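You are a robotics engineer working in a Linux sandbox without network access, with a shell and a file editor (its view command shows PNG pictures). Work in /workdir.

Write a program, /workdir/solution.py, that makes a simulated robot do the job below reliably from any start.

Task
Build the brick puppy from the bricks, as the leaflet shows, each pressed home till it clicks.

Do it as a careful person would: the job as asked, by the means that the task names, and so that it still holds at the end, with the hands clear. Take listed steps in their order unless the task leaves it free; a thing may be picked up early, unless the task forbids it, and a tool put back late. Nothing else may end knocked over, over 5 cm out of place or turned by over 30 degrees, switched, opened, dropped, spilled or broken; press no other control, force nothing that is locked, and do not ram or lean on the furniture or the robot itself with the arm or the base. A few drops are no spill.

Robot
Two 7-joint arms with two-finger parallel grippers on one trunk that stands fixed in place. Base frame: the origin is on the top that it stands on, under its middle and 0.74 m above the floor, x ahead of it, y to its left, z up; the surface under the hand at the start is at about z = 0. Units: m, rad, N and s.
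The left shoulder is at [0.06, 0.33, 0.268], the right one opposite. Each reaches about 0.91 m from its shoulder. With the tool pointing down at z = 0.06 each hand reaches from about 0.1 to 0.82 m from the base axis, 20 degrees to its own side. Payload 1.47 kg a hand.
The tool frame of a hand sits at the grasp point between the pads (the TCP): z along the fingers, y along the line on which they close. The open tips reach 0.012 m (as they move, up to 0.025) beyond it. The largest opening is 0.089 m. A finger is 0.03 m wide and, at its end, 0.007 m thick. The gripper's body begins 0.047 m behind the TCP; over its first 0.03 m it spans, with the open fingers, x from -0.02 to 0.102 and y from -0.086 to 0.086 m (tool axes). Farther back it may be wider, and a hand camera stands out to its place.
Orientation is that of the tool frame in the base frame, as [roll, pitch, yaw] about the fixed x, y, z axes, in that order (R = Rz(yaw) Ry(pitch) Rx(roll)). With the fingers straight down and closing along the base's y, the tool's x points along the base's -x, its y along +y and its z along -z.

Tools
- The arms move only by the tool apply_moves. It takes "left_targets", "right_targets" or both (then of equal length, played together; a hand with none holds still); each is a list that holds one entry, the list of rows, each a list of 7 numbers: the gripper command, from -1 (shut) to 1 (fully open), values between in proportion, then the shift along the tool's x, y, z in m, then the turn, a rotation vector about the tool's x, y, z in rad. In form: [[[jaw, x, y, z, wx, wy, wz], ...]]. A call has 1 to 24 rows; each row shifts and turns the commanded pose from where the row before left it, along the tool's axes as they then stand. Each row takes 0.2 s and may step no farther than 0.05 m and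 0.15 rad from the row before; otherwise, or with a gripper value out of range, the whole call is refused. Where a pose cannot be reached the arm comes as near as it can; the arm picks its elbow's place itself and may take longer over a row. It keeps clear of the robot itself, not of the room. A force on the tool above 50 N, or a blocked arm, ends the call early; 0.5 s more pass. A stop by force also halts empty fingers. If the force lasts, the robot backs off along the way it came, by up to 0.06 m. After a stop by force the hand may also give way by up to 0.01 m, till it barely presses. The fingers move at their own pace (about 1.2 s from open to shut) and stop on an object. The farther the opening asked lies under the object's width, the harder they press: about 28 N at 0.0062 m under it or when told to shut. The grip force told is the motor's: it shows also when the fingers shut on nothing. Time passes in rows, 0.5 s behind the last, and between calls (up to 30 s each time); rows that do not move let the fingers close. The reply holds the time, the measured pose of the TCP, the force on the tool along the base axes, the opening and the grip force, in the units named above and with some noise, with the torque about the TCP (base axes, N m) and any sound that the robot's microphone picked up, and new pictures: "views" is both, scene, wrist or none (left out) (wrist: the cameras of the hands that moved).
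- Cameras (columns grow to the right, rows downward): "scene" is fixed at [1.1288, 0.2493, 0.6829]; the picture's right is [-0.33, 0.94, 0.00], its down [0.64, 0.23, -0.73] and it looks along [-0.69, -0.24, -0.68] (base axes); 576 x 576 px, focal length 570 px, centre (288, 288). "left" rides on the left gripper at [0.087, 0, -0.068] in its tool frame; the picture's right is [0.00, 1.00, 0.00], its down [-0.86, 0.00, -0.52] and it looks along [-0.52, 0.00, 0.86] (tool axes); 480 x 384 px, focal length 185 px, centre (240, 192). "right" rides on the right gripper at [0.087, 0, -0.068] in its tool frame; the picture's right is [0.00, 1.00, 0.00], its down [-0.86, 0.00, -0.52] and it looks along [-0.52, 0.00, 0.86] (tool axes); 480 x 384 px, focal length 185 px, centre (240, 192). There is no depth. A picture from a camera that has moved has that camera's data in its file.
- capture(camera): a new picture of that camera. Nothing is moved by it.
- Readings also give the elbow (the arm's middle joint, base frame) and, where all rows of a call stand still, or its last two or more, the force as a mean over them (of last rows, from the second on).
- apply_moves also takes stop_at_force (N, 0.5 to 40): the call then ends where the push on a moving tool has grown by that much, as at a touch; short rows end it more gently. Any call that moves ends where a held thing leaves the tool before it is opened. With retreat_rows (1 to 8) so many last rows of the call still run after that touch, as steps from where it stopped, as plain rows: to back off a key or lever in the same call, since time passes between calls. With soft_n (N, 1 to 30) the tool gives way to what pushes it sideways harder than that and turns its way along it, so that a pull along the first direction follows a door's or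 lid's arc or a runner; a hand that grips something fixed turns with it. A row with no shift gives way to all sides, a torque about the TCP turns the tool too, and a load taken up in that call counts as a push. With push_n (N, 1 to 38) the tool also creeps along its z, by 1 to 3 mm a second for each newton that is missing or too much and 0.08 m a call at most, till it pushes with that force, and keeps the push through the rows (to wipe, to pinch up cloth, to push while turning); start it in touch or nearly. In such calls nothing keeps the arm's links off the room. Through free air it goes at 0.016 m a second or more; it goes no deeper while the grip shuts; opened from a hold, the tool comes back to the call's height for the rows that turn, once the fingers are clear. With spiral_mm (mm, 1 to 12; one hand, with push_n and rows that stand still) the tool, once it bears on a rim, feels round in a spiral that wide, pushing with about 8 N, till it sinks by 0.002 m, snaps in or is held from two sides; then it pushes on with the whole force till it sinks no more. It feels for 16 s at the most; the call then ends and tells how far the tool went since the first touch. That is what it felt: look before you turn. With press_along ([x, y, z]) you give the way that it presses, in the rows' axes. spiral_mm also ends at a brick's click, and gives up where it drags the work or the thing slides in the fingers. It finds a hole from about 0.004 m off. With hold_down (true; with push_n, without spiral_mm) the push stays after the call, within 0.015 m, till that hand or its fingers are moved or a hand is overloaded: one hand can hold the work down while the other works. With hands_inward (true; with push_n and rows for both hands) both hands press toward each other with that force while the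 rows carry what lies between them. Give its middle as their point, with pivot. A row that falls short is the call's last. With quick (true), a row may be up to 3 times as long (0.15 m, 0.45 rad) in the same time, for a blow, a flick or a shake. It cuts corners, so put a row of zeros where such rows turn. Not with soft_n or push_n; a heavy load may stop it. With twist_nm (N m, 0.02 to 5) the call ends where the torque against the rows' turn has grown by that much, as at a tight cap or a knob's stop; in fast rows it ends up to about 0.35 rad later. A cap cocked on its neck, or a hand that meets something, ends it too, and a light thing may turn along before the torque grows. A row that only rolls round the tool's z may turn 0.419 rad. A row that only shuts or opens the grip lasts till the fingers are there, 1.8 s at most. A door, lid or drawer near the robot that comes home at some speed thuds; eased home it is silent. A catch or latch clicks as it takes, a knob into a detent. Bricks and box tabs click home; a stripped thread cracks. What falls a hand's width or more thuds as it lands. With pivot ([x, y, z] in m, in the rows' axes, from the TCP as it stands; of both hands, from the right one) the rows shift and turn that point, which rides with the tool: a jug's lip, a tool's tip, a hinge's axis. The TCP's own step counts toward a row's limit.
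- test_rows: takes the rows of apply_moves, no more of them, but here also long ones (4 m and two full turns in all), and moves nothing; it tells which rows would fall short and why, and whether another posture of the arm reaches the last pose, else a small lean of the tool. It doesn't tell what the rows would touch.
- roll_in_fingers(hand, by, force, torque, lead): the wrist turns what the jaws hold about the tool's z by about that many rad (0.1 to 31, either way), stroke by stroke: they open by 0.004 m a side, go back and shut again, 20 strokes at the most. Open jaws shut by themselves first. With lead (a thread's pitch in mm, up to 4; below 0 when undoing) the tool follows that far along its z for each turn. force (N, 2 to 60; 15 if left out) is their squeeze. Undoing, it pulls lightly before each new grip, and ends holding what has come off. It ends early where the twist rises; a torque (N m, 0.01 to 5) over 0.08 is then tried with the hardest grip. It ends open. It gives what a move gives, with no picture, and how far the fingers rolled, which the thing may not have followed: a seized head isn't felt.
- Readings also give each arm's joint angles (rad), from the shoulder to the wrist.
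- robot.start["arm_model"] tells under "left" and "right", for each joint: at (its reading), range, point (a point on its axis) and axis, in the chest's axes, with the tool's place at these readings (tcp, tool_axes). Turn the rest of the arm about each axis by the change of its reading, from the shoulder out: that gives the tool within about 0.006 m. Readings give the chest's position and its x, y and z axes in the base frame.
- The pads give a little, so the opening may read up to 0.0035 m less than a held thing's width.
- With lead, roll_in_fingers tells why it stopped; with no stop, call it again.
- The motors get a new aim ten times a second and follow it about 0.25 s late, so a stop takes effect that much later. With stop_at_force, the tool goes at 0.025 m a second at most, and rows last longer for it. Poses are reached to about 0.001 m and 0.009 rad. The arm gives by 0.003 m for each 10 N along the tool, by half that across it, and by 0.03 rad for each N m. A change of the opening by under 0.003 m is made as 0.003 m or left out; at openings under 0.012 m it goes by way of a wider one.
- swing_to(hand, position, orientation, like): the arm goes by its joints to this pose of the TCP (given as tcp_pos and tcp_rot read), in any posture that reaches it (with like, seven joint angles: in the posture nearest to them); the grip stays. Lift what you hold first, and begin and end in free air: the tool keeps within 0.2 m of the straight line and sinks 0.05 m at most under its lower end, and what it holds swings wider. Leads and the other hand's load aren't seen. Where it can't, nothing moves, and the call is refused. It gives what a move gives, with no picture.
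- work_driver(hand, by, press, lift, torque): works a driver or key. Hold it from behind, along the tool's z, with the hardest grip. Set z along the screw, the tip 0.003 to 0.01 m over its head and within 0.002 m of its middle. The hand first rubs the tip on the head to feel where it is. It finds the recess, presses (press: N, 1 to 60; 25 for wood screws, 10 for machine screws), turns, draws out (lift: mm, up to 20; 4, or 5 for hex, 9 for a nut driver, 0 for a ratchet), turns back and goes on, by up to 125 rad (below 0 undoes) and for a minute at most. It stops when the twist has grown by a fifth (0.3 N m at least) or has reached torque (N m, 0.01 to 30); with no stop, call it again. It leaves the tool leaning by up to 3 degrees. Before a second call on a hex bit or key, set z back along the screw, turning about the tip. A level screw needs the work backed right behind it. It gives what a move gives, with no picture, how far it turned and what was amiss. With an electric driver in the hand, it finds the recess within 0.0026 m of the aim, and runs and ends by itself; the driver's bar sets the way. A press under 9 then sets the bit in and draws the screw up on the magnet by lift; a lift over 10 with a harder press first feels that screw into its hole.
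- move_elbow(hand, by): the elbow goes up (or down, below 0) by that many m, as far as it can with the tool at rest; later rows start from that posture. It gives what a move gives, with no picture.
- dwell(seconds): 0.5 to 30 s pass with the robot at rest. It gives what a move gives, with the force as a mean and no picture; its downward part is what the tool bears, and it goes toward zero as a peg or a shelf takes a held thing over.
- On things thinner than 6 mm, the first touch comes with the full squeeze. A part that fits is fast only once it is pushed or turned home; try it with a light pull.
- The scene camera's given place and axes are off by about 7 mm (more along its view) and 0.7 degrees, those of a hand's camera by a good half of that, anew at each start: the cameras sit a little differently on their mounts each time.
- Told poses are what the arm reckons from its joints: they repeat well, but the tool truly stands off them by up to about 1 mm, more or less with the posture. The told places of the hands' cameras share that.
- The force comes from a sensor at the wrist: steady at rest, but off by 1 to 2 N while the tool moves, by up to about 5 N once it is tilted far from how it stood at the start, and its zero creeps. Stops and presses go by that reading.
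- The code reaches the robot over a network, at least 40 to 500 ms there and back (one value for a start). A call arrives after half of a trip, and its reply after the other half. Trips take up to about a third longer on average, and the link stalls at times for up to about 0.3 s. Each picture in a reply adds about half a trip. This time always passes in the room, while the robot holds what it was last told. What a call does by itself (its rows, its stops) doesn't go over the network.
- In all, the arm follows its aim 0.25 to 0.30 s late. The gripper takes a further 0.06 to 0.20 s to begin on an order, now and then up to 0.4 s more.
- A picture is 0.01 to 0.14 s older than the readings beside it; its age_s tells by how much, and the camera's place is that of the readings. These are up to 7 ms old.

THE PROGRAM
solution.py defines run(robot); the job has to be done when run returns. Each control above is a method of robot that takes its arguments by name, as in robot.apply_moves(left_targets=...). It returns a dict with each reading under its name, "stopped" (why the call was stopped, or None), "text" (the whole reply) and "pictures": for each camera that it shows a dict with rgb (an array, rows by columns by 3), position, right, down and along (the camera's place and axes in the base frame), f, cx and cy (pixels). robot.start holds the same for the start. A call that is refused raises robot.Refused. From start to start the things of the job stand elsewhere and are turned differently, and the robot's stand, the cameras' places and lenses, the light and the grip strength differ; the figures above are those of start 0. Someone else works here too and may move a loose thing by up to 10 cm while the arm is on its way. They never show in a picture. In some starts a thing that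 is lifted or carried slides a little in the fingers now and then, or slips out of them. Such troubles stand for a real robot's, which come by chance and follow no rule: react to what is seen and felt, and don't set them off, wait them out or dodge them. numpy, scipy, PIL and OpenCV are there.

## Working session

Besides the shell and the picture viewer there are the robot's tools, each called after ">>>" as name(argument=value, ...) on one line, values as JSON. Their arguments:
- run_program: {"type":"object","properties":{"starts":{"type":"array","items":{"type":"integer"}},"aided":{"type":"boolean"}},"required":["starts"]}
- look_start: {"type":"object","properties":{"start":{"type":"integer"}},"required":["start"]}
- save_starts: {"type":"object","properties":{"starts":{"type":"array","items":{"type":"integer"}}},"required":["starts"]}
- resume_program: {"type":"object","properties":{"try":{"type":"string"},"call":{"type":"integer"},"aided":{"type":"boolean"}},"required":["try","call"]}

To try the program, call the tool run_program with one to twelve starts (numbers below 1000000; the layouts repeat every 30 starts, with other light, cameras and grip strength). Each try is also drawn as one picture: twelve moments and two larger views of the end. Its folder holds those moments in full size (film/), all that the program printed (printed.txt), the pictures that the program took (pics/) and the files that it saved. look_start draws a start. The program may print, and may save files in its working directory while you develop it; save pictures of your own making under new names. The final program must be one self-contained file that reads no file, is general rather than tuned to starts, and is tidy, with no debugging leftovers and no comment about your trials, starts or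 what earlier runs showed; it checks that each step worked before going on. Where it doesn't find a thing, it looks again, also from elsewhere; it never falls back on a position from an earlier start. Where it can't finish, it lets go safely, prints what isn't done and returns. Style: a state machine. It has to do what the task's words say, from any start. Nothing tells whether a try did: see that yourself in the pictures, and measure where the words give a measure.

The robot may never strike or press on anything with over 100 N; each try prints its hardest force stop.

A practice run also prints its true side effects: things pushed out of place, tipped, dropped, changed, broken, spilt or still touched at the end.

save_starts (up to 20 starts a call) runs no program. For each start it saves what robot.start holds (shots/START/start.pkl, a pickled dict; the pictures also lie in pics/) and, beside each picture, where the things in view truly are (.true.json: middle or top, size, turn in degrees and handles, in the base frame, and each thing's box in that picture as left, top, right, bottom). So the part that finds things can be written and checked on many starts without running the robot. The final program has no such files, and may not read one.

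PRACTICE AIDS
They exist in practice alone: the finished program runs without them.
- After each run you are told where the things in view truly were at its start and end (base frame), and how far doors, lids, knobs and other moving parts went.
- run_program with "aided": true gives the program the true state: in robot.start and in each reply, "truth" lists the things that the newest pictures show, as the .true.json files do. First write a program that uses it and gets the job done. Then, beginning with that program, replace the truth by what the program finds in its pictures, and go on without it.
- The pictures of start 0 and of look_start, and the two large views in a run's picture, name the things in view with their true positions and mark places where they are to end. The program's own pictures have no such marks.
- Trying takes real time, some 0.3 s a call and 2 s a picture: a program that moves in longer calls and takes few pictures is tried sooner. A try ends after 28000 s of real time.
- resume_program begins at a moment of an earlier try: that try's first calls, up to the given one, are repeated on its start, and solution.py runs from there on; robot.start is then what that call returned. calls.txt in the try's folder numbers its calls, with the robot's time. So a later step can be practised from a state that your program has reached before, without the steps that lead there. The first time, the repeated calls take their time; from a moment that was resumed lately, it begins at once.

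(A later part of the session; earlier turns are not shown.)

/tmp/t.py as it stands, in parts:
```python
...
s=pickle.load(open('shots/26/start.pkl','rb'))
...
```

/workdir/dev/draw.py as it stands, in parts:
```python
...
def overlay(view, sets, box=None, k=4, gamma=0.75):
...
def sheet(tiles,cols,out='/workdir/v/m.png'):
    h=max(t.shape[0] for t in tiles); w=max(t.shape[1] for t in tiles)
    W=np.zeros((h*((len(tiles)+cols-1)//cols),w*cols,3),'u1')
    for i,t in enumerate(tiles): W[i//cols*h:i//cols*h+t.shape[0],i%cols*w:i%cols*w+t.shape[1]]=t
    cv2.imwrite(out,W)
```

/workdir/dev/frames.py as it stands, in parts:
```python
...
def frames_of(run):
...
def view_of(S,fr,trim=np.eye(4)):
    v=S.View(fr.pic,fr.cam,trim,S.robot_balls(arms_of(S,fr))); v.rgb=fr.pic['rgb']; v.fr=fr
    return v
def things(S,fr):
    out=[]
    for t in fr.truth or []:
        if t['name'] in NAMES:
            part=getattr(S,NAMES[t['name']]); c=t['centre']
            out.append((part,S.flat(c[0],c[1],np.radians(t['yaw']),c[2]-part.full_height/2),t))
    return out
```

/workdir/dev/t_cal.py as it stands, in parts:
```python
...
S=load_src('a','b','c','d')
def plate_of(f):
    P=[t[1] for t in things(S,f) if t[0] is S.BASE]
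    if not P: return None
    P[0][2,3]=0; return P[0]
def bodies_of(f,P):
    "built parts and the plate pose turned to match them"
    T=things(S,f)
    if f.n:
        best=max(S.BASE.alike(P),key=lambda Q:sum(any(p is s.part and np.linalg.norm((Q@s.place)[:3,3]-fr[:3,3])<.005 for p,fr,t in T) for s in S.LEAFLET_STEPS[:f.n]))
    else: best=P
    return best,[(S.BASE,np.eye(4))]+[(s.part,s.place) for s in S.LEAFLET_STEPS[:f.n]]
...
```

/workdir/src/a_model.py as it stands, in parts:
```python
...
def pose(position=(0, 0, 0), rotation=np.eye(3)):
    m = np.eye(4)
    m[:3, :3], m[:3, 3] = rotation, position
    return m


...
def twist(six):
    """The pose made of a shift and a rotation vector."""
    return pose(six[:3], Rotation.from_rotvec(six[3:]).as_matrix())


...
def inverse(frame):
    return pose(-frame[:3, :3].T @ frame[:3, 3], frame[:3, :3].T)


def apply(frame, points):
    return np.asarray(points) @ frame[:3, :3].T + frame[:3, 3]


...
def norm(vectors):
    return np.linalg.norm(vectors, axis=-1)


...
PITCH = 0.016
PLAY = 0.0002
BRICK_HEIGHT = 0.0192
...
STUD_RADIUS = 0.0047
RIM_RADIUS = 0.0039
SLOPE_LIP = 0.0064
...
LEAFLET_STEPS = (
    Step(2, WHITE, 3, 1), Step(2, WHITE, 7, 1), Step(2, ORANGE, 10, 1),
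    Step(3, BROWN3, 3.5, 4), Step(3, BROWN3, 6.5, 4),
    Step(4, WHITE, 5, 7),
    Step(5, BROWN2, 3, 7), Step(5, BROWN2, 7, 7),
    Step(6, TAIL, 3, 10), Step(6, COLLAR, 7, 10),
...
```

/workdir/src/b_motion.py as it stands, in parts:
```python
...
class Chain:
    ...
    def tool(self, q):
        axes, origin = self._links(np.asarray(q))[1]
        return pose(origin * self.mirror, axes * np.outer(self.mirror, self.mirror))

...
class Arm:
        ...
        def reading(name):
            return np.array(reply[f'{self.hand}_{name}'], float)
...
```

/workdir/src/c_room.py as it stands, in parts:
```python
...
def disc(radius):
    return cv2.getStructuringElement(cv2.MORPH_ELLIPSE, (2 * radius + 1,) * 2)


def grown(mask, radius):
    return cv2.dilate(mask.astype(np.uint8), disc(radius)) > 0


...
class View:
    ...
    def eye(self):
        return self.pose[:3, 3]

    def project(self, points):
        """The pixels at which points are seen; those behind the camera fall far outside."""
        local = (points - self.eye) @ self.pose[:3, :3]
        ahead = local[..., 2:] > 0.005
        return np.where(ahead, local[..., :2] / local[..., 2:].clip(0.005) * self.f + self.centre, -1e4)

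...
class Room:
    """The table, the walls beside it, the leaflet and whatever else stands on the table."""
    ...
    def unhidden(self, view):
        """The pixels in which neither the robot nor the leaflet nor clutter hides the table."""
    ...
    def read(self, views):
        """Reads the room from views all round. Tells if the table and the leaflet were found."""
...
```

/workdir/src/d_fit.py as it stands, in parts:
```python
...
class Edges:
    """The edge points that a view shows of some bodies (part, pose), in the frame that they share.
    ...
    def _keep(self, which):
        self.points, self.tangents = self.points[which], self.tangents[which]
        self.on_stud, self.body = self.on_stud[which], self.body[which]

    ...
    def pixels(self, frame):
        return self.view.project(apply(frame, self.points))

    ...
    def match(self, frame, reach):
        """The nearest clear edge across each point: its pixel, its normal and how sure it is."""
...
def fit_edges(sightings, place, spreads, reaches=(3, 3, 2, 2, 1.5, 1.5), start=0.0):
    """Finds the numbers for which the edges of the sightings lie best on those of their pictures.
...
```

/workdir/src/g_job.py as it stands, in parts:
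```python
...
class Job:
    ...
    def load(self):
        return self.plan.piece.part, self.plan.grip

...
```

```bash
cd /workdir; cat > dev/t_plate.py <<'EOF'
from t_cal import *
trims=pickle.load(open('/workdir/dev/trims.pkl','rb'))
def held_of(f):
    if f.state not in ('CARRY','ALIGN','PRESS'): return []
    tcp=np.array(f.reading[f.cam+'_tcp_pos']); p=S.LEAFLET_STEPS[f.n].part
    return [(q,fr) for q,fr,t in things(S,f) if q is p and np.linalg.norm(fr[:3,3]-tcp)<.045][:1]
if __name__=='__main__':
  for run in sys.argv[1:]:
    rows=[]
    for f in frames_of(run):
        if f.state not in ('CARRY','ALIGN','CHECK') or (run,f.cam) not in trims or plate_of(f) is None: continue
        if f.state=='CHECK': f.n+=1
        v=view_of(S,f,trims[run,f.cam]); P,B=bodies_of(f,plate_of(f))
        e=S.Edges(v,P,B,held_of(f))
        place=lambda x:[P@S.twist(x)]
        x=S.fit_edges([e],place,[.003,.003,.002,.01,.01,.02]); Q=place(x)[0]
        tg,n,w=e.match(Q,1.5); r=((e.pixels(Q)-tg)*n).sum(1)
        T=v.tool[:3,:3].T@Q[:3,2]-v.tool[:3,:3].T@S.Z   # tilt in tool axes
        nad=S.apply(S.inverse(Q),v.eye)
        rows.append((f.n,f.state,f.cam,v.eye[2],(v.eye[2]-nad[2])*1e3,T[0]*1e3,T[1]*1e3,x[0]*1e3,x[1]*1e3,np.degrees(x[5]),np.median(abs(r)),len(r)))
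    for cam in ('left','right'):
        R=np.array([r[3:] for r in rows if r[2]==cam])
        if len(R): print(run,cam,len(R),'h dz tx ty x y yaw res n: mean',R.mean(0).round(2),'\n      sd',R.std(0).round(2))
    if len(sys.argv)==2:
        for r in rows: print(r[:3],np.round(r[3:],2))
EOF
OMP_NUM_THREADS=1 python dev/t_plate.py 015_start32 015_start33 015_start34 015_start51;  OMP_NUM_THREADS=1 python dev/t_plate.py 015_start34 | head -60
```

```text
015_start32 left 51 h dz tx ty x y yaw res n: mean [   0.19    1.59   -1.71    0.46    0.09    0.26   -0.16    0.3  1278.08] 
      sd [  0.03   2.89   2.11   1.49   0.25   0.36   0.16   0.05 219.51]
015_start32 right 21 h dz tx ty x y yaw res n: mean [   0.15    0.03    0.19   -2.34   -0.97    0.27    0.41    0.43 1043.57] 
      sd [  0.02   0.37   1.96   2.26   0.25   0.51   0.28   0.38 238.11]
015_start33 left 63 h dz tx ty x y yaw res n: mean [   0.16   -0.05   -0.24   -0.37    0.62   -0.09    0.18    0.28 1198.52] 
      sd [  0.03   0.32   2.24   2.4    0.27   0.25   0.21   0.05 275.62]
015_start33 right 9 h dz tx ty x y yaw res n: mean [   0.23   -0.12   -0.09    0.78   -0.67   -0.49   -0.02    0.24 1158.89] 
      sd [  0.03   0.31   1.23   0.54   0.22   0.17   0.08   0.03 146.24]
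015_start34 left 27 h dz tx ty x y yaw res n: mean [   0.2    -0.05   -0.42    1.18    0.35    0.56   -0.2     0.26 1259.26] 
      sd [  0.03   0.2    1.33   0.73   0.39   0.19   0.1    0.03 179.29]
015_start34 right 35 h dz tx ty x y yaw res n: mean [   0.17    0.11    1.83    1.67   -0.35   -0.     -0.06    0.38 1252.74] 
      sd [  0.04   0.38   2.23   2.57   0.32   0.18   0.17   0.03 284.79]
015_start51 left 33 h dz tx ty x y yaw res n: mean [   0.19    0.09    0.9     1.99   -0.63    0.05   -0.14    0.33 1244.61] 
      sd [  0.04   0.29   1.66   1.48   0.3    0.4    0.18   0.02 272.49]
015_start51 right 23 h dz tx ty x y yaw res n: mean [   0.15    0.21   -1.5     0.44    0.91    0.37   -0.2     0.31 1151.91] 
      sd [  0.04   0.25   1.88   2.15   0.33   0.25   0.14   0.04 301.69]
015_start34 left 27 h dz tx ty x y yaw res n: mean [   0.2    -0.05   -0.42    1.18    0.35    0.56   -0.2     0.26 1259.26] 
      sd [  0.03   0.2    1.33   0.73   0.39   0.19   0.1    0.03 179.29]
015_start34 right 35 h dz tx ty x y yaw res n: mean [   0.17    0.11    1.83    1.67   -0.35   -0.     -0.06    0.38 1252.74] 
      sd [  0.04   0.38   2.23   2.57   0.32   0.18   0.17   0.03 284.79]
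(0, 'CARRY', 'right') [   0.16   -0.29    4.11   -1.41   -0.42    0.     -0.02    0.34 1039.  ]
(0, 'ALIGN', 'right') [  0.12  -0.49   2.5   -3.05  -0.45   0.05   0.02   0.37 870.  ]
(1, 'CHECK', 'right') [   0.17   -0.29    3.39    0.16    0.32    0.33    0.03    0.38 1330.  ]
(1, 'CARRY', 'right') [   0.16    0.86    0.61    2.8    -0.34   -0.05    0.04    0.4  1062.  ]
(1, 'ALIGN', 'right') [   0.12    0.18    2.92    3.01    0.02    0.2     0.02    0.4  1027.  ]
(1, 'ALIGN', 'right') [   0.12    0.02    3.08    3.61   -0.12    0.3     0.01    0.39 1026.  ]
(2, 'CHECK', 'right') [   0.17    0.19    2.12    3.84   -0.17    0.29    0.24    0.36 1464.  ]
(2, 'CARRY', 'right') [   0.16   -0.27    7.25    5.06   -0.27    0.33    0.16    0.39 1187.  ]
(2, 'ALIGN', 'right') [   0.12   -0.26    3.1     1.39   -0.34    0.22    0.21    0.4  1017.  ]
(2, 'ALIGN', 'right') [   0.12   -0.23    2.28    5.1    -0.46    0.33    0.24    0.4  1012.  ]
(2, 'ALIGN', 'right') [   0.12   -0.06    2.12    4.26   -0.62   -0.21    0.28    0.4  1013.  ]
(3, 'CHECK', 'right') [   0.17   -0.01    6.01    3.49   -0.58   -0.03   -0.1     0.4  1450.  ]
(3, 'CARRY', 'right') [   0.18   -0.42    2.94   -3.03   -0.36    0.02   -0.17    0.35 1331.  ]
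(3, 'ALIGN', 'right') [   0.14   -0.17    0.94   -4.01   -0.17   -0.07   -0.17    0.36 1059.  ]
(3, 'ALIGN', 'right') [   0.14   -0.32    0.88   -4.15   -0.25    0.     -0.15    0.35 1062.  ]
(3, 'ALIGN', 'right') [   0.14   -0.33    0.63   -3.95   -0.45   -0.29   -0.26    0.35 1062.  ]
(4, 'CHECK', 'right') [   0.19   -0.14    0.29    0.37    0.1    -0.12    0.      0.37 1638.  ]
(4, 'CARRY', 'right') [   0.18    0.01   -2.68    0.44    0.01    0.01    0.03    0.37 1063.  ]
(4, 'ALIGN', 'right') [  0.14   0.26  -1.97   1.47  -0.09  -0.07   0.03   0.37 926.  ]
(4, 'ALIGN', 'right') [  0.14   0.6    0.16   3.53  -0.72   0.12  -0.06   0.39 927.  ]
(4, 'ALIGN', 'right') [  0.14   0.83  -2.05   1.85  -0.98   0.08  -0.02   0.38 942.  ]
(4, 'ALIGN', 'right') [  0.14   0.74  -1.09   2.56  -1.07   0.18  -0.07   0.37 938.  ]
(5, 'CHECK', 'right') [   0.19    0.97   -0.22    3.69   -0.59   -0.24   -0.08    0.36 1552.  ]
(5, 'CARRY', 'left') [   0.2    -0.14   -1.34    1.48    0.15    0.46   -0.28    0.2  1327.  ]
(5, 'ALIGN', 'left') [   0.16   -0.23    1.66    1.37    0.19    0.71   -0.29    0.24 1119.  ]
(5, 'ALIGN', 'left') [   0.16   -0.09   -0.25    1.51   -0.02    0.21   -0.25    0.2  1124.  ]
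(5, 'ALIGN', 'left') [   0.16   -0.33    1.06    1.11   -0.04    0.49   -0.25    0.22 1120.  ]
(5, 'ALIGN', 'left') [   0.16   -0.21    1.33    1.45    0.05    0.37   -0.28    0.23 1123.  ]
(6, 'CHECK', 'left') [   0.21    0.19   -1.65    2.13    0.91    0.88   -0.25    0.19 1608.  ]
(6, 'CARRY', 'left') [   0.2     0.18   -2.05    1.97    0.84    0.48   -0.29    0.25 1519.  ]
(6, 'ALIGN', 'left') [   0.16   -0.     -0.97    1.45    1.15    0.73   -0.28    0.28 1291.  ]
(6, 'ALIGN', 'left') [   0.16   -0.13   -0.9     1.88    0.87    0.6    -0.28    0.27 1268.  ]
(6, 'ALIGN', 'left') [   0.16   -0.15   -2.34    1.97    0.81    0.61   -0.27    0.28 1281.  ]
(6, 'ALIGN', 'left') [   0.16   -0.05   -2.33    1.53    0.71    0.47   -0.29    0.26 1274.  ]
(6, 'ALIGN', 'left') [   0.16   -0.09   -2.56    0.95    0.7     0.41   -0.28    0.27 1270.  ]
(7, 'CHECK', 'left') [   0.21    0.02   -1.06    1.82    0.04    0.82   -0.01    0.21 1696.  ]
(7, 'CARRY', 'left') [   0.2     0.18    0.98    2.13    0.03    0.69   -0.02    0.26 1262.  ]
(7, 'ALIGN', 'left') [   0.16   -0.14    0.2     0.89   -0.41    0.67   -0.01    0.26 1099.  ]
(7, 'ALIGN', 'left') [   0.16    0.01    0.02    1.57   -0.28    0.73   -0.05    0.28 1089.  ]
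(8, 'CHECK', 'left') [   0.21   -0.19    1.67    2.07    0.27   -0.1    -0.31    0.26 1630.  ]
(8, 'CARRY', 'right') [   0.22    0.12    3.28    2.34   -0.28   -0.19   -0.16    0.39 1613.  ]
(8, 'ALIGN', 'right') [   0.18    0.42   -1.54    1.75    0.03   -0.23   -0.25    0.38 1372.  ]
(9, 'CHECK', 'right') [   0.23    0.03    3.25    2.51   -0.06    0.11   -0.4     0.4  1725.  ]
(9, 'CARRY', 'right') [   0.21    0.71    5.38    4.75   -0.28   -0.25   -0.44    0.43 1346.  ]
(9, 'ALIGN', 'right') [   0.17    0.17    3.13    3.31   -0.39   -0.16   -0.39    0.44 1134.  ]
(10, 'CHECK', 'right') [   0.22    0.18    2.5     3.12   -0.71    0.02   -0.08    0.42 1661.  ]
(10, 'CARRY', 'right') [   0.22    0.08    1.71    2.72   -1.05   -0.25   -0.16    0.43 1208.  ]
(10, 'ALIGN', 'right') [   0.19   -0.06    2.62    1.46   -0.75   -0.11   -0.17    0.46 1052.  ]
(11, 'CHECK', 'right') [   0.23    0.29   -0.49    2.54   -0.4    -0.02   -0.16    0.41 1551.  ]
(11, 'CARRY', 'right') [   0.24    0.18    2.7     2.38   -0.07   -0.19   -0.04    0.34 1688.  ]
(11, 'ALIGN', 'right') [   0.21    0.12    3.35    3.36   -0.02   -0.06   -0.09    0.33 1558.  ]
(12, 'CHECK', 'right') [   0.25    0.29    0.74    1.18   -0.2    -0.12    0.11    0.38 1941.  ]
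(12, 'CARRY', 'left') [   0.24   -0.16    1.37    0.27    0.63    0.51   -0.27    0.25 1214.  ]
(12, 'ALIGN', 'left') [   0.21   -0.15   -0.06   -0.21    0.65    0.5    -0.29    0.29 1067.  ]
(12, 'ALIGN', 'left') [   0.21   -0.34    0.36    0.12    0.08    0.53   -0.19    0.28 1069.  ]
(12, 'ALIGN', 'left') [   0.21   -0.29    0.55   -0.37   -0.05    0.69   -0.13    0.29 1070.  ]
```

```bash
cd /workdir; cat > dev/t_held.py <<'EOF'
from t_plate import *
def fit_part(v,part,frame,spreads,reaches=(3,3,2,2,1.5,1.5),hiders=()):
    clear=np.ones(v.shape,bool); clear[S.GRIPPER_ROW:]=False
    mid=S.pose(frame[:3,:3]@part.middle+frame[:3,3],v.tool[:3,:3]); local=S.inverse(mid)@frame
    e=S.Edges(v,mid,[(part,local)],hiders,clear)
    x=S.fit_edges([e],lambda x:[mid@S.twist(x)],spreads,reaches)
    return mid@S.twist(x)@local,x,e,mid@S.twist(x)
if __name__=='__main__':
  tiles=[]; D=[]
  for run in sys.argv[1:]:
    grip=None
    for f in frames_of(run):
        if f.state not in ('GRASP','CARRY','ALIGN','PRESS') or (run,f.cam) not in trims: continue
        v=view_of(S,f,trims[run,f.cam]); part=S.LEAFLET_STEPS[f.n].part
        if f.state=='GRASP':
            f.state='CARRY'; h=held_of(f); f.state='GRASP'
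            if not h: grip=None; continue
            fr=h[0][1]; fr[2,3]=0
            g,x,e,m=fit_part(v,part,fr,[.002,.002,.0003,.005,.005,.03]); grip=S.inverse(v.tool)@g
            g2,x2,_,_=fit_part(v,part,g,[.002,.002,.003,.005,.05,.03])
            print(f.n,part.name[:12],'GRASP vs truth',(x*1e3).round(1),'free',(x2*1e3).round(1))
            tiles.append(overlay(v,[(e.pixels(m),(0,0,255))],(200,180,280,290),k=3))
        elif grip is not None:
            hid=[(s.part,bodies_of(f,plate_of(f))[0]@s.place) for s in S.LEAFLET_STEPS[:f.n]]
            g,x,e,m=fit_part(v,part,v.tool@grip,[.002,.002,.0002,.005,.005,.03],hiders=hid)
            g2,x2,_,_=fit_part(v,part,g,[.002,.002,.003,.005,.05,.03],hiders=hid)
            D.append(np.r_[x,x2]*1e3)
            if len(sys.argv)==2: print('       ',f.state,(x*1e3).round(2),'free',(x2*1e3).round(1))
  print(np.median(D,0).round(2),'\n',(1.48*np.median(abs(D-np.median(D,0)),0)).round(2))
  sheet(tiles[:32],8)
EOF
OMP_NUM_THREADS=1 python dev/t_held.py 015_start34
```

```text
0 white 2x2 br GRASP vs truth [-0.1 -1.   0.  -0.1  0.2 -5.7] free [-0.2 -0.1  0.4  0.   6.3 -2.3]
        CARRY [ 0.56  0.1  -0.01 -0.02  0.1  -0.58] free [ 0.5 -0.1 -0.6 -0.  10.3  0.6]
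        ALIGN [ 0.59  0.12 -0.01 -0.06  0.16 -1.33] free [ 0.5  0.  -0.6 -0.1  5.3 -1.8]
1 white 2x2 br GRASP vs truth [-0.4  0.4 -0.   0.1 -0.1  0.8] free [ 0.2 -0.  -0.4  0.  -8.   1.8]
        CARRY [-0.33  0.28 -0.    0.08  0.33 -1.17] free [-0.   0.1  0.2  0.1 11.8 -1.6]
        ALIGN [-0.09 -0.27 -0.01 -0.08  0.14  0.98] free [ 0.5  0.3 -0.6  0.  12.4  0.6]
        ALIGN [-0.11 -0.   -0.01 -0.05  0.21 -0.55] free [ 0.5  0.2 -0.4  0.1 16.  -1. ]
2 orange 2x2 b GRASP vs truth [ 0.1 -0.1  0.  -0.2 -0.3  3.4] free [-0.3 -0.   0.3 -0.2 -8.8 -0.7]
        CARRY [ 0.04  0.38  0.01  0.09 -0.17 -4.16] free [-0.2  0.   0.3  0.  -0.7 -1.4]
        ALIGN [ 0.36  0.25 -0.    0.05  0.34 -4.18] free [ 0.3  0.1 -0.3 -0.   8.4 -2.7]
        ALIGN [ 0.35  0.1  -0.01  0.05  0.28 -1.66] free [ 0.2  0.1 -0.2  0.1  7.5 -2.6]
        PRESS [ 0.26 -0.08 -0.01  0.08  0.31  0.56] free [ 0.4  0.1 -0.3  0.1  8.5  0.1]
        ALIGN [ 0.26  0.12 -0.01  0.06  0.34 -1.9 ] free [ 0.4  0.1 -0.4  0.   8.9 -1.2]
3 brown 2x3 br GRASP vs truth [ 0.3 -0.3  0.   0.1  0.  -5.4] free [-0.3  0.   0.3  0.   0.7 -2.3]
        CARRY [ 0.11 -0.1  -0.   -0.13 -0.06  7.1 ] free [ 0.1 -0.1 -0.2 -0.1 -5.2  4.4]
        ALIGN [ 0.38 -0.01 -0.01  0.03  0.33  0.66] free [ 0.4 -0.  -0.3  0.   9.4  1.8]
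        ALIGN [ 0.13  0.05 -0.   -0.1  -0.01  1.86] free [ 0.3 -0.  -0.3 -0.   0.6 -0.2]
        PRESS [ 0.45 -0.01 -0.01  0.03 -0.24 -1.44] free [ 0.3 -0.  -0.4  0.  -3.7  0.6]
        ALIGN [ 0.17 -0.07 -0.   -0.07 -0.23 -0.21] free [ 0.1  0.  -0.1 -0.  -5.1 -1.1]
4 brown 2x3 br GRASP vs truth [-0.6 -0.1  0.  -0.1  0.2 -1.4] free [-0.3 -0.   0.3 -0.1 16.5 -1.9]
        CARRY [ 0.01  0.03  0.02 -0.05  0.06  3.74] free [-0.8 -0.1  0.8 -0.  -2.6 -0.5]
        ALIGN [ 0.12  0.    0.   -0.16 -0.12  5.  ] free [-0.1 -0.   0.  -0.1 -2.7  3.2]
        ALIGN [ 0.14 -0.05  0.   -0.13 -0.1   4.54] free [-0.1  0.   0.1 -0.1 -5.3  2.9]
        ALIGN [ 0.16 -0.02 -0.   -0.14 -0.2   4.7 ] free [-0.1 -0.   0.  -0.1 -4.2  2.7]
        ALIGN [ 0.19 -0.15  0.   -0.13  0.02  3.76] free [ 0.  -0.   0.  -0.1  0.2  1.5]
5 white 2x2 br GRASP vs truth [-0.9  0.6  0.   0.1  0.  -7. ] free [-0.5 -0.   0.5  0.  -1.9 -1.9]
        CARRY [ 0.01  0.06  0.01  0.04 -0.08 -3.68] free [-0.3 -0.   0.4 -0.  -5.  -0.8]
        ALIGN [ 0.03 -0.02  0.02 -0.08 -0.16 -0.54] free [-0.4 -0.   0.5 -0.1 -9.1  1.5]
        ALIGN [ 0.03 -0.    0.02 -0.07 -0.18 -1.21] free [ -0.4  -0.    0.5  -0.1 -10.9   0.7]
        ALIGN [ 0.04  0.01  0.02 -0.09 -0.19  0.28] free [-0.4 -0.1  0.5 -0.1 -8.8  1.3]
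        ALIGN [ 0.02 -0.01  0.02 -0.1  -0.14  0.94] free [-0.4 -0.1  0.5 -0.1 -9.3  0.8]
6 brown 2x2 br GRASP vs truth [-1.   0.   0.  -0.1 -0.1 -0.8] free [-0.6 -0.   0.6 -0.1 -1.  -1.1]
        CARRY [-0.07  0.08  0.01  0.03 -0.06 -3.4 ] free [-0.6 -0.1  0.9 -0.1  4.   0.5]
        ALIGN [ 0.19  0.12  0.01 -0.03  0.06 -1.06] free [-0.5 -0.1  0.6 -0.1  4.3  0. ]
        ALIGN [ 0.3   0.16  0.01 -0.01  0.06 -2.22] free [-0.3 -0.   0.4 -0.   3.   0. ]
        ALIGN [ 0.27  0.06  0.01 -0.03  0.06  0.43] free [-0.5 -0.1  0.6 -0.   3.4  0.6]
        PRESS [ 0.34  0.12  0.01 -0.01  0.05 -1.11] free [-0.4 -0.1  0.5 -0.   2.5  0.4]
        ALIGN [ 0.35 -0.02  0.01 -0.    0.03  0.64] free [-0.4 -0.1  0.4 -0.   2.5  2.3]
        PRESS [ 0.39  0.19  0.01 -0.01  0.02 -4.76] free [-0.3 -0.1  0.3 -0.   0.7 -3.1]
        ALIGN [ 0.37  0.14  0.01 -0.01  0.03 -2.13] free [-0.3 -0.1  0.4 -0.   0.9 -0.3]
7 brown 2x2 br GRASP vs truth [-0.4 -0.4  0.  -0.1  0.   1.7] free [-0.6  0.1  0.7 -0.1  4.1  1.1]
        CARRY [ 0.07  0.19  0.01 -0.06  0.15  0.02] free [-0.3 -0.   0.5 -0.1  6.7  0.5]
        ALIGN [ 0.02  0.04  0.01  0.01  0.14 -1.85] free [-0.3  0.   0.4 -0.1  4.6 -0.8]
        ALIGN [ 0.04  0.07  0.01 -0.    0.16 -1.08] free [-0.3 -0.   0.4 -0.1  5.8 -0.1]
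8 white slope GRASP vs truth [ 0.2  0.1 -0.  -0.1  0.1  1.3] free [ 0.4 -0.1 -0.4 -0.1  6.9  1.5]
        CARRY [ 0.41  0.14 -0.   -0.02  0.22 -0.05] free [ 0.2  0.  -0.2 -0.  14.4  0.6]
        ALIGN [ 0.27  0.16  0.    0.09  0.19 -3.66] free [ 0.6  0.1 -0.4  0.1 15.2 -2.8]
9 red 2x2 plat GRASP vs truth [-0.3 -0.1 -0.  -0.1 -0.   1.3] free [ 0.  -0.  -0.1 -0.  -4.   0.7]
        CARRY [ 0.12  0.07  0.01 -0.    0.15 -1.09] free [-0.4  0.1  0.6  0.   9.1  0.7]
        ALIGN [0.44 0.23 0.01 0.06 0.15 0.47] free [-0.1  0.   0.2  0.1  6.7  0.5]
10 brown 2x4 br GRASP vs truth [ 0.5  0.4  0.  -0.1 -0.8  1.1] free [-0.2  0.   0.1 -0.1 -9.9 -1.1]
        CARRY [-0.07 -0.02  0.01  0.02 -0.48  7.14] free [ -0.7  -0.1   0.5   0.1 -13.4  -1.5]
        ALIGN [-0.01 -0.17  0.   -0.01 -0.64  2.22] free [ -0.7  -0.    0.4   0.  -15.8  -3.5]
11 black 2x4 br GRASP vs truth [ -0.1  -0.7   0.   -0.2  -0.3 -13.5] free [-0.4  0.1  0.4 -0.3 -6.7  0.4]
        CARRY [ 0.05 -0.38  0.   -0.1  -0.37  5.94] free [ -0.2  -0.    0.1  -0.1 -14.9   2.4]
        ALIGN [-0.12 -0.2   0.01 -0.21 -0.41  2.17] free [ -0.5   0.    0.3  -0.3 -17.3   1.3]
12 beige slope GRASP vs truth [-1.1  0.1  0.   0.1 -0.3  5. ] free [-0.4  0.   0.4  0.1 -6.4  3.8]
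        CARRY [-0.1   0.16  0.01  0.25 -0.22 -0.71] free [-0.5 -0.   0.5  0.2 -3.9 -0.6]
        ALIGN [-0.07  0.11  0.01  0.22 -0.16 -0.27] free [-0.4 -0.1  0.4  0.2 -4.1 -0.5]
        ALIGN [-0.07  0.08  0.01  0.19 -0.16 -0.57] free [-0.4 -0.   0.4  0.2 -4.  -0.6]
        ALIGN [-0.06  0.14  0.01  0.23 -0.17 -0.13] free [-0.4 -0.1  0.4  0.2 -4.3 -0.8]
        ALIGN [-0.02  0.1   0.01  0.17 -0.17  0.39] free [-0.4 -0.1  0.4  0.1 -4.6 -0.1]
13 brown tile GRASP vs truth [-0.2 -0.7  0.  -0.   0.3 -0.3] free [-0.2 -0.   0.3 -0.   5.5 -1.6]
        CARRY [-0.1   0.99  0.01 -0.02  0.4  -1.8 ] free [-0.6 -0.1  0.7 -0.   5.5 -2.9]
        ALIGN [ 0.08  0.95  0.01 -0.04  0.11 -1.52] free [-0.1  0.   0.2 -0.1  1.7 -1.1]
        ALIGN [ 0.12  0.98  0.01 -0.05  0.22 -0.67] free [-0.2  0.1  0.2 -0.1  4.3 -0.7]
[ 0.11  0.07  0.01 -0.01  0.03 -0.54 -0.28 -0.03  0.33 -0.03  1.28 -0.04] 
 [0.22 0.12 0.01 0.09 0.26 1.7  0.29 0.06 0.31 0.08 8.15 1.18]
```

View /workdir/v/m.png

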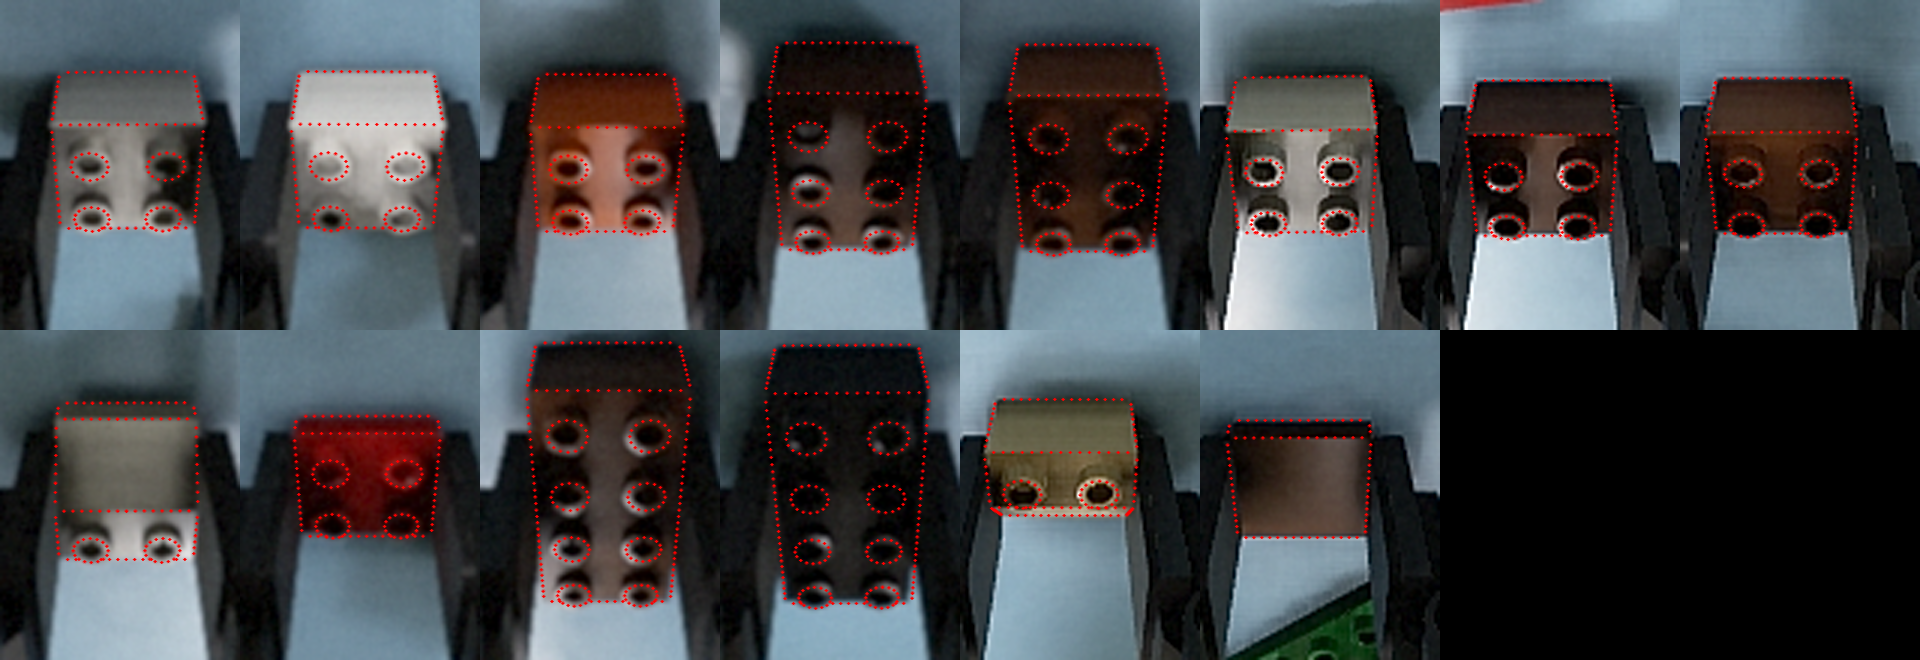

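```bash
cd /workdir; cat > /tmp/a.py <<'EOF'
import sys; sys.path.insert(0,'dev')
from t_held import *
# joint geometric fit: per-frame free pose + (stud dz, rim dr, box grow xy)
def geo(v,frame,part,hiders,clear,spreads,bodies=None):
    e=S.Edges(v,frame,bodies or [(part,np.eye(4))],hiders,clear)
    x=S.fit_edges([e],lambda x:[frame@S.twist(x)],spreads); Q=frame@S.twist(x)
    e._keep(e.body==0); base=e.points.copy()
    tg,n,w=e.match(Q,1.5); r0=((e.pixels(Q)-tg)*n).sum(1); w=w/(1+(r0/.5)**2)**2
    J=[((e.pixels(Q@S.twist(d))-tg)*n).sum(1)-r0 for d in np.eye(6)*1e-4]
    st=e.on_stud[:,None]; near=part.studs[np.argmin(np.linalg.norm(base[:,None,:2]-part.studs[:,:2],axis=2),1)] if len(part.studs) else base
    rad=(base-near)*[1,1,0]/S.RIM_RADIUS
    lip=(part.top=='slope')*(abs(base[:,2]-S.SLOPE_LIP)<1e-5)[:,None]*(base[:,:1]>.015)*S.Z
    for d in (st*S.Z,st*rad,~st*np.sign(base)*(abs(base)>np.r_[part.half,9]-1e-5),~st*(base[:,2:]<1e-5)*S.Z,lip):
        e.points=base+1e-4*d; J.append(((e.pixels(Q)-tg)*n).sum(1)-r0)
    J=np.array(J)/.1; H=J*w@J.T; g=J*w@r0
    H[:6,:6]+=np.diag(1e-3/np.array(spreads))**2*3
    A=np.linalg.solve(H[:6,:6],H[:6,6:]); return H[6:,6:]-H[6:,:6]@A, g[6:]-A.T@g[:6]
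for run in ('015_start32','015_start33','015_start34','015_start51'):
  acc={}
  for f in frames_of(run):
    if (run,f.cam) not in trims or f.n>12 or f.state not in ('GRASP','CARRY'): continue
    v=view_of(S,f,trims[run,f.cam]); st=f.state; f.state='CARRY'; h=held_of(f)
    if not h: continue
    part,fr=h[0]; clear=np.ones(v.shape,bool)
    out=[('held',geo(v,fr,part,[],clear,[.002,.002,.001,.005,.005,.02]))]
    if st=='CARRY':
        P,B=bodies_of(f,plate_of(f)); out.append(('plate',geo(v,P,S.BASE,h,None,[.002,.002,.0005,.003,.003,.02],B)))
    for k,(H,g) in out:
        a=acc.setdefault((f.cam,k),[np.eye(5)*1e-2,np.zeros(5)]); a[0]=a[0]+H; a[1]=a[1]+g
  for k,(H,g) in sorted(acc.items()): print(run,k,'stud dz, rim dr, grow, bottom dz, lip',-np.linalg.solve(H,g).round(2))
EOF
OMP_NUM_THREADS=1 python /tmp/a.py
```

```text
015_start32 ('left', 'held') stud dz, rim dr, grow, bottom dz, lip [-0.01 -0.09 -0.05 -0.02  0.43]
015_start32 ('left', 'plate') stud dz, rim dr, grow, bottom dz, lip [ 0.26 -0.15 -0.1  -1.17 -0.  ]
015_start32 ('right', 'held') stud dz, rim dr, grow, bottom dz, lip [ 0.02 -0.08 -0.07  0.01 -0.  ]
015_start32 ('right', 'plate') stud dz, rim dr, grow, bottom dz, lip [ 0.12 -0.12 -0.02  0.44 -0.  ]
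015_start33 ('left', 'held') stud dz, rim dr, grow, bottom dz, lip [-0.02 -0.1  -0.07 -0.02 -0.06]
015_start33 ('left', 'plate') stud dz, rim dr, grow, bottom dz, lip [ 0.1  -0.12 -0.07  1.57 -0.  ]
015_start33 ('right', 'held') stud dz, rim dr, grow, bottom dz, lip [-0.19 -0.11 -0.04 -0.4   0.32]
015_start33 ('right', 'plate') stud dz, rim dr, grow, bottom dz, lip [ 0.31 -0.12 -0.11 -0.   -0.  ]
015_start34 ('left', 'held') stud dz, rim dr, grow, bottom dz, lip [ 0.02 -0.1  -0.1   0.1   0.41]
015_start34 ('left', 'plate') stud dz, rim dr, grow, bottom dz, lip [ 0.32 -0.12 -0.09 -0.   -0.  ]
015_start34 ('right', 'held') stud dz, rim dr, grow, bottom dz, lip [ 0.03 -0.09 -0.05  0.1  -0.04]
015_start34 ('right', 'plate') stud dz, rim dr, grow, bottom dz, lip [ 0.52 -0.19 -0.12  0.52 -0.  ]
015_start51 ('left', 'held') stud dz, rim dr, grow, bottom dz, lip [ 0.04 -0.07 -0.05  0.07  0.64]
015_start51 ('left', 'plate') stud dz, rim dr, grow, bottom dz, lip [ 0.42 -0.13 -0.07 -0.35 -0.  ]
015_start51 ('right', 'held') stud dz, rim dr, grow, bottom dz, lip [ 0.02 -0.09 -0.06 -0.    0.44]
015_start51 ('right', 'plate') stud dz, rim dr, grow, bottom dz, lip [ 0.22 -0.13 -0.07 -0.   -0.  ]
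```

```bash
cd /workdir; sed -i 's/RIM_RADIUS = 0.0039/RIM_RADIUS = 0.0038/; s/^PLAY = 0.0002/PLAY = 0.0003/' src/a_model.py
cat > dev/t_col.py <<'EOF'
from t_plate import *
def room_of(F):
    room=S.Room(); assert room.read([view_of(S,f) for f in F if f.state=='SURVEY'][:8]); return room
def sil(v,part,fr):
    m=np.zeros(v.shape,'u1'); px=v.project(S.apply(fr,part.corners))
    if px.min()<0 or (px>[479,383]).any(): return None
    cv2.fillConvexPoly(m,cv2.convexHull(np.int32(px*16)),1,shift=4); return m>0
if __name__=='__main__':
  out=[]
  for run in ('015_start32','015_start33','015_start34','015_start51'):
    F=frames_of(run); room=room_of(F)
    for f in F:
        if f.state not in ('SURVEY','APPROACH','CALIBRATE','CHECK') or (run,f.cam) not in trims: continue
        v=view_of(S,f,trims[run,f.cam]); clear=room.unhidden(v); T=things(S,f)
        M=[sil(v,p,fr) for p,fr,t in T]
        for i,(p,fr,t) in enumerate(T):
            if p is S.BASE or fr[2,3]>.003 or M[i] is None or not clear[M[i]].all() or any(m is not None and j!=i and (m&M[i]).any() for j,m in enumerate(M)): continue
            inner=cv2.erode(np.uint8(M[i]),S.disc(1))>0; ring=S.grown(M[i],8)&~S.grown(M[i],3)&clear
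            if inner.sum()>8: out.append((run,f.state,p.name,p.colour,np.linalg.norm(fr[:3,3]-v.eye),v.smooth[inner],np.median(v.smooth[ring],0)))
  pickle.dump(out,open('/workdir/dev/cols.pkl','wb')); print(len(out))
EOF
OMP_NUM_THREADS=1 python dev/t_col.py
cat > /tmp/a.py <<'EOF'
import pickle,numpy as np,cv2
D=pickle.load(open('/workdir/dev/cols.pkl','rb'))
col=dict(white=(255,255,255),orange=(0,140,255),brown=(30,70,140),black=(120,120,0),beige=(130,220,230),red=(0,0,255))
W=np.full((800,1800,3),40,'u1')
def pt(k,x,y,xr,yr,c): cv2.circle(W,(int(k*600+20+560*(x-xr[0])/(xr[1]-xr[0])),int(780-760*(y-yr[0])/(yr[1]-yr[0]))),2,c,-1)
for run,st,name,c,d,px,ring in D:
    l=px.mean(1); dark=px[l<=np.percentile(l,50)]; m=np.log(dark.mean(0)+.03)
    pt(0,m[0]-m[1],m[1]-m[2],(-.5,1.8),(-.4,1.2),col[c])
    pt(1,m[0]-m[2],m.max(),(-.5,2.2),(-2.5,.8),col[c])
    r=np.log(ring+.03); pt(0,r[0]-r[1],r[1]-r[2],(-.5,1.8),(-.4,1.2),(255,100,0)); pt(1,r[0]-r[2],r.max(),(-.5,2.2),(-2.5,.8),(255,100,0))
    pt(2,m[0]-m[2]-(r[0]-r[2])-.4,m.max()-r[1],(-.5,2.2),(-2.5,.8),col[c])
for k,(xr,yr) in enumerate((((-.5,1.8),(-.4,1.2)),((-.5,2.2),(-2.5,.8)),((-.5,2.2),(-2.5,.8)))):
    for x in np.arange(-.5,2.3,.5):
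        for y in np.arange(-2.5,1.3,.5):
            if xr[0]<=x<=xr[1] and yr[0]<=y<=yr[1]: cv2.putText(W,'%.1f,%.1f'%(x,y),(int(k*600+20+560*(x-xr[0])/(xr[1]-xr[0])),int(780-760*(y-yr[0])/(yr[1]-yr[0]))),0,.33,(0,255,0))
cv2.imwrite('/workdir/v/m.png',W)
EOF
python /tmp/a.py
```

```text
631
```

View /workdir/v/m.png

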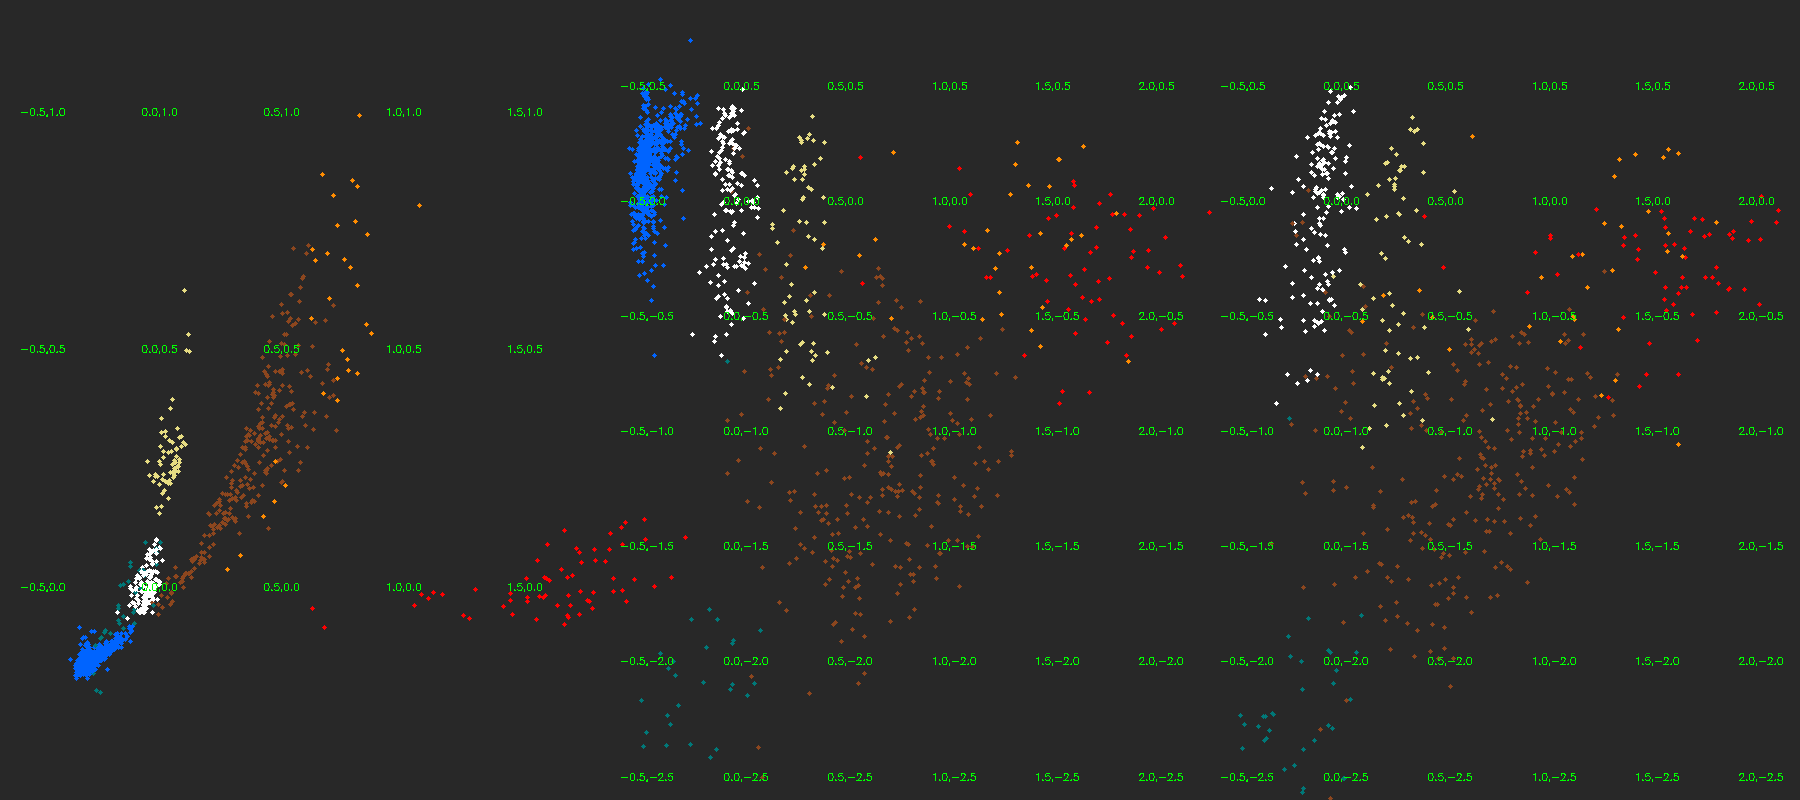

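```bash
cd /workdir; cat > /tmp/a.py <<'EOF'
import pickle,numpy as np,cv2
np.set_printoptions(precision=2,suppress=True,linewidth=150)
D=pickle.load(open('/workdir/dev/cols.pkl','rb'))
C=['white','beige','orange','brown','red','black']; y=np.array([C.index(d[3]) for d in D])
def f_med(px): m=np.log(np.median(px,0)+.05); return [m[0]-m[1],m[1]-m[2],m[0]]
def f_warm(px):
    w=px[:,0]-px[:,2]; m=np.log(px[w>=np.percentile(w,60)].mean(0)+.05); return [m[0]-m[1],m[1]-m[2],m[0]]
def f_lin(px):
    l=px**2; m=l.mean(0); rg,gb=m[0]-m[1],m[1]-m[2]; s=lambda v:np.sign(v)*np.sqrt(abs(v)); return [s(rg),s(gb),np.percentile(px.min(1),25)]
def f_diff(px): m=px.mean(0); return [m[0]-m[1],m[1]-m[2],np.percentile(px[:,2],25)]
def f_diff2(px): w=px[:,0]-px[:,2]; m=px[w>=np.percentile(w,50)].mean(0); return [m[0]-m[1],m[1]-m[2],np.percentile(px[:,1],25)]
for f in (f_med,f_warm,f_lin,f_diff,f_diff2):
    X=np.array([f(d[5]) for d in D]); mu=np.array([np.median(X[y==k],0) for k in range(6)]); sd=np.array([X[y==k].std(0) for k in range(6)])
    cost=(np.log1p(((X[:,None]-mu)/sd)**2/6)*3.5+np.log(sd)).sum(-1); p=cost.argmin(1)
    print(f.__name__,(p!=y).sum(),[(C[a],C[b],int(((y==a)&(p==b)).sum())) for a in range(6) for b in range(6) if a!=b and ((y==a)&(p==b)).any()])
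    if f in(f_diff2,f_warm): print(np.c_[mu,sd])
EOF
python /tmp/a.py
```

```text
f_med 36 [('white', 'black', 3), ('beige', 'brown', 3), ('orange', 'brown', 1), ('brown', 'white', 20), ('brown', 'beige', 3), ('brown', 'black', 2), ('red', 'orange', 2), ('red', 'brown', 1), ('black', 'white', 1)]
f_warm 16 [('beige', 'brown', 1), ('brown', 'white', 11), ('brown', 'black', 1), ('red', 'orange', 2), ('black', 'white', 1)]
[[ 0.06  0.02  0.36  0.02  0.04  0.14]
 [ 0.15  0.28  0.36  0.02  0.05  0.16]
 [ 0.72  0.68  0.33  0.16  0.31  0.13]
 [ 0.5   0.39 -0.66  0.15  0.18  0.31]
 [ 1.64  0.08  0.07  0.24  0.05  0.15]
 [ 0.04  0.06 -1.83  0.03  0.04  0.51]]
f_lin 45 [('white', 'beige', 2), ('white', 'brown', 9), ('white', 'black', 2), ('beige', 'white', 1), ('beige', 'brown', 3), ('brown', 'white', 14), ('brown', 'beige', 7), ('brown', 'red', 1), ('brown', 'black', 5), ('black', 'white', 1)]
f_diff 31 [('white', 'black', 2), ('beige', 'white', 1), ('beige', 'brown', 1), ('orange', 'brown', 1), ('brown', 'white', 12), ('brown', 'orange', 8), ('brown', 'black', 4), ('red', 'orange', 1), ('black', 'white', 1)]
f_diff2 24 [('white', 'brown', 1), ('beige', 'brown', 1), ('brown', 'white', 14), ('brown', 'orange', 5), ('red', 'orange', 2), ('black', 'white', 1)]
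[[0.08 0.02 1.1  0.03 0.04 0.3 ]
 [0.18 0.29 0.74 0.04 0.05 0.3 ]
 [0.7  0.28 0.38 0.12 0.11 0.15]
 [0.19 0.09 0.17 0.06 0.04 0.18]
 [0.81 0.01 0.1  0.12 0.01 0.09]
 [0.   0.01 0.07 0.01 0.01 0.08]]
```

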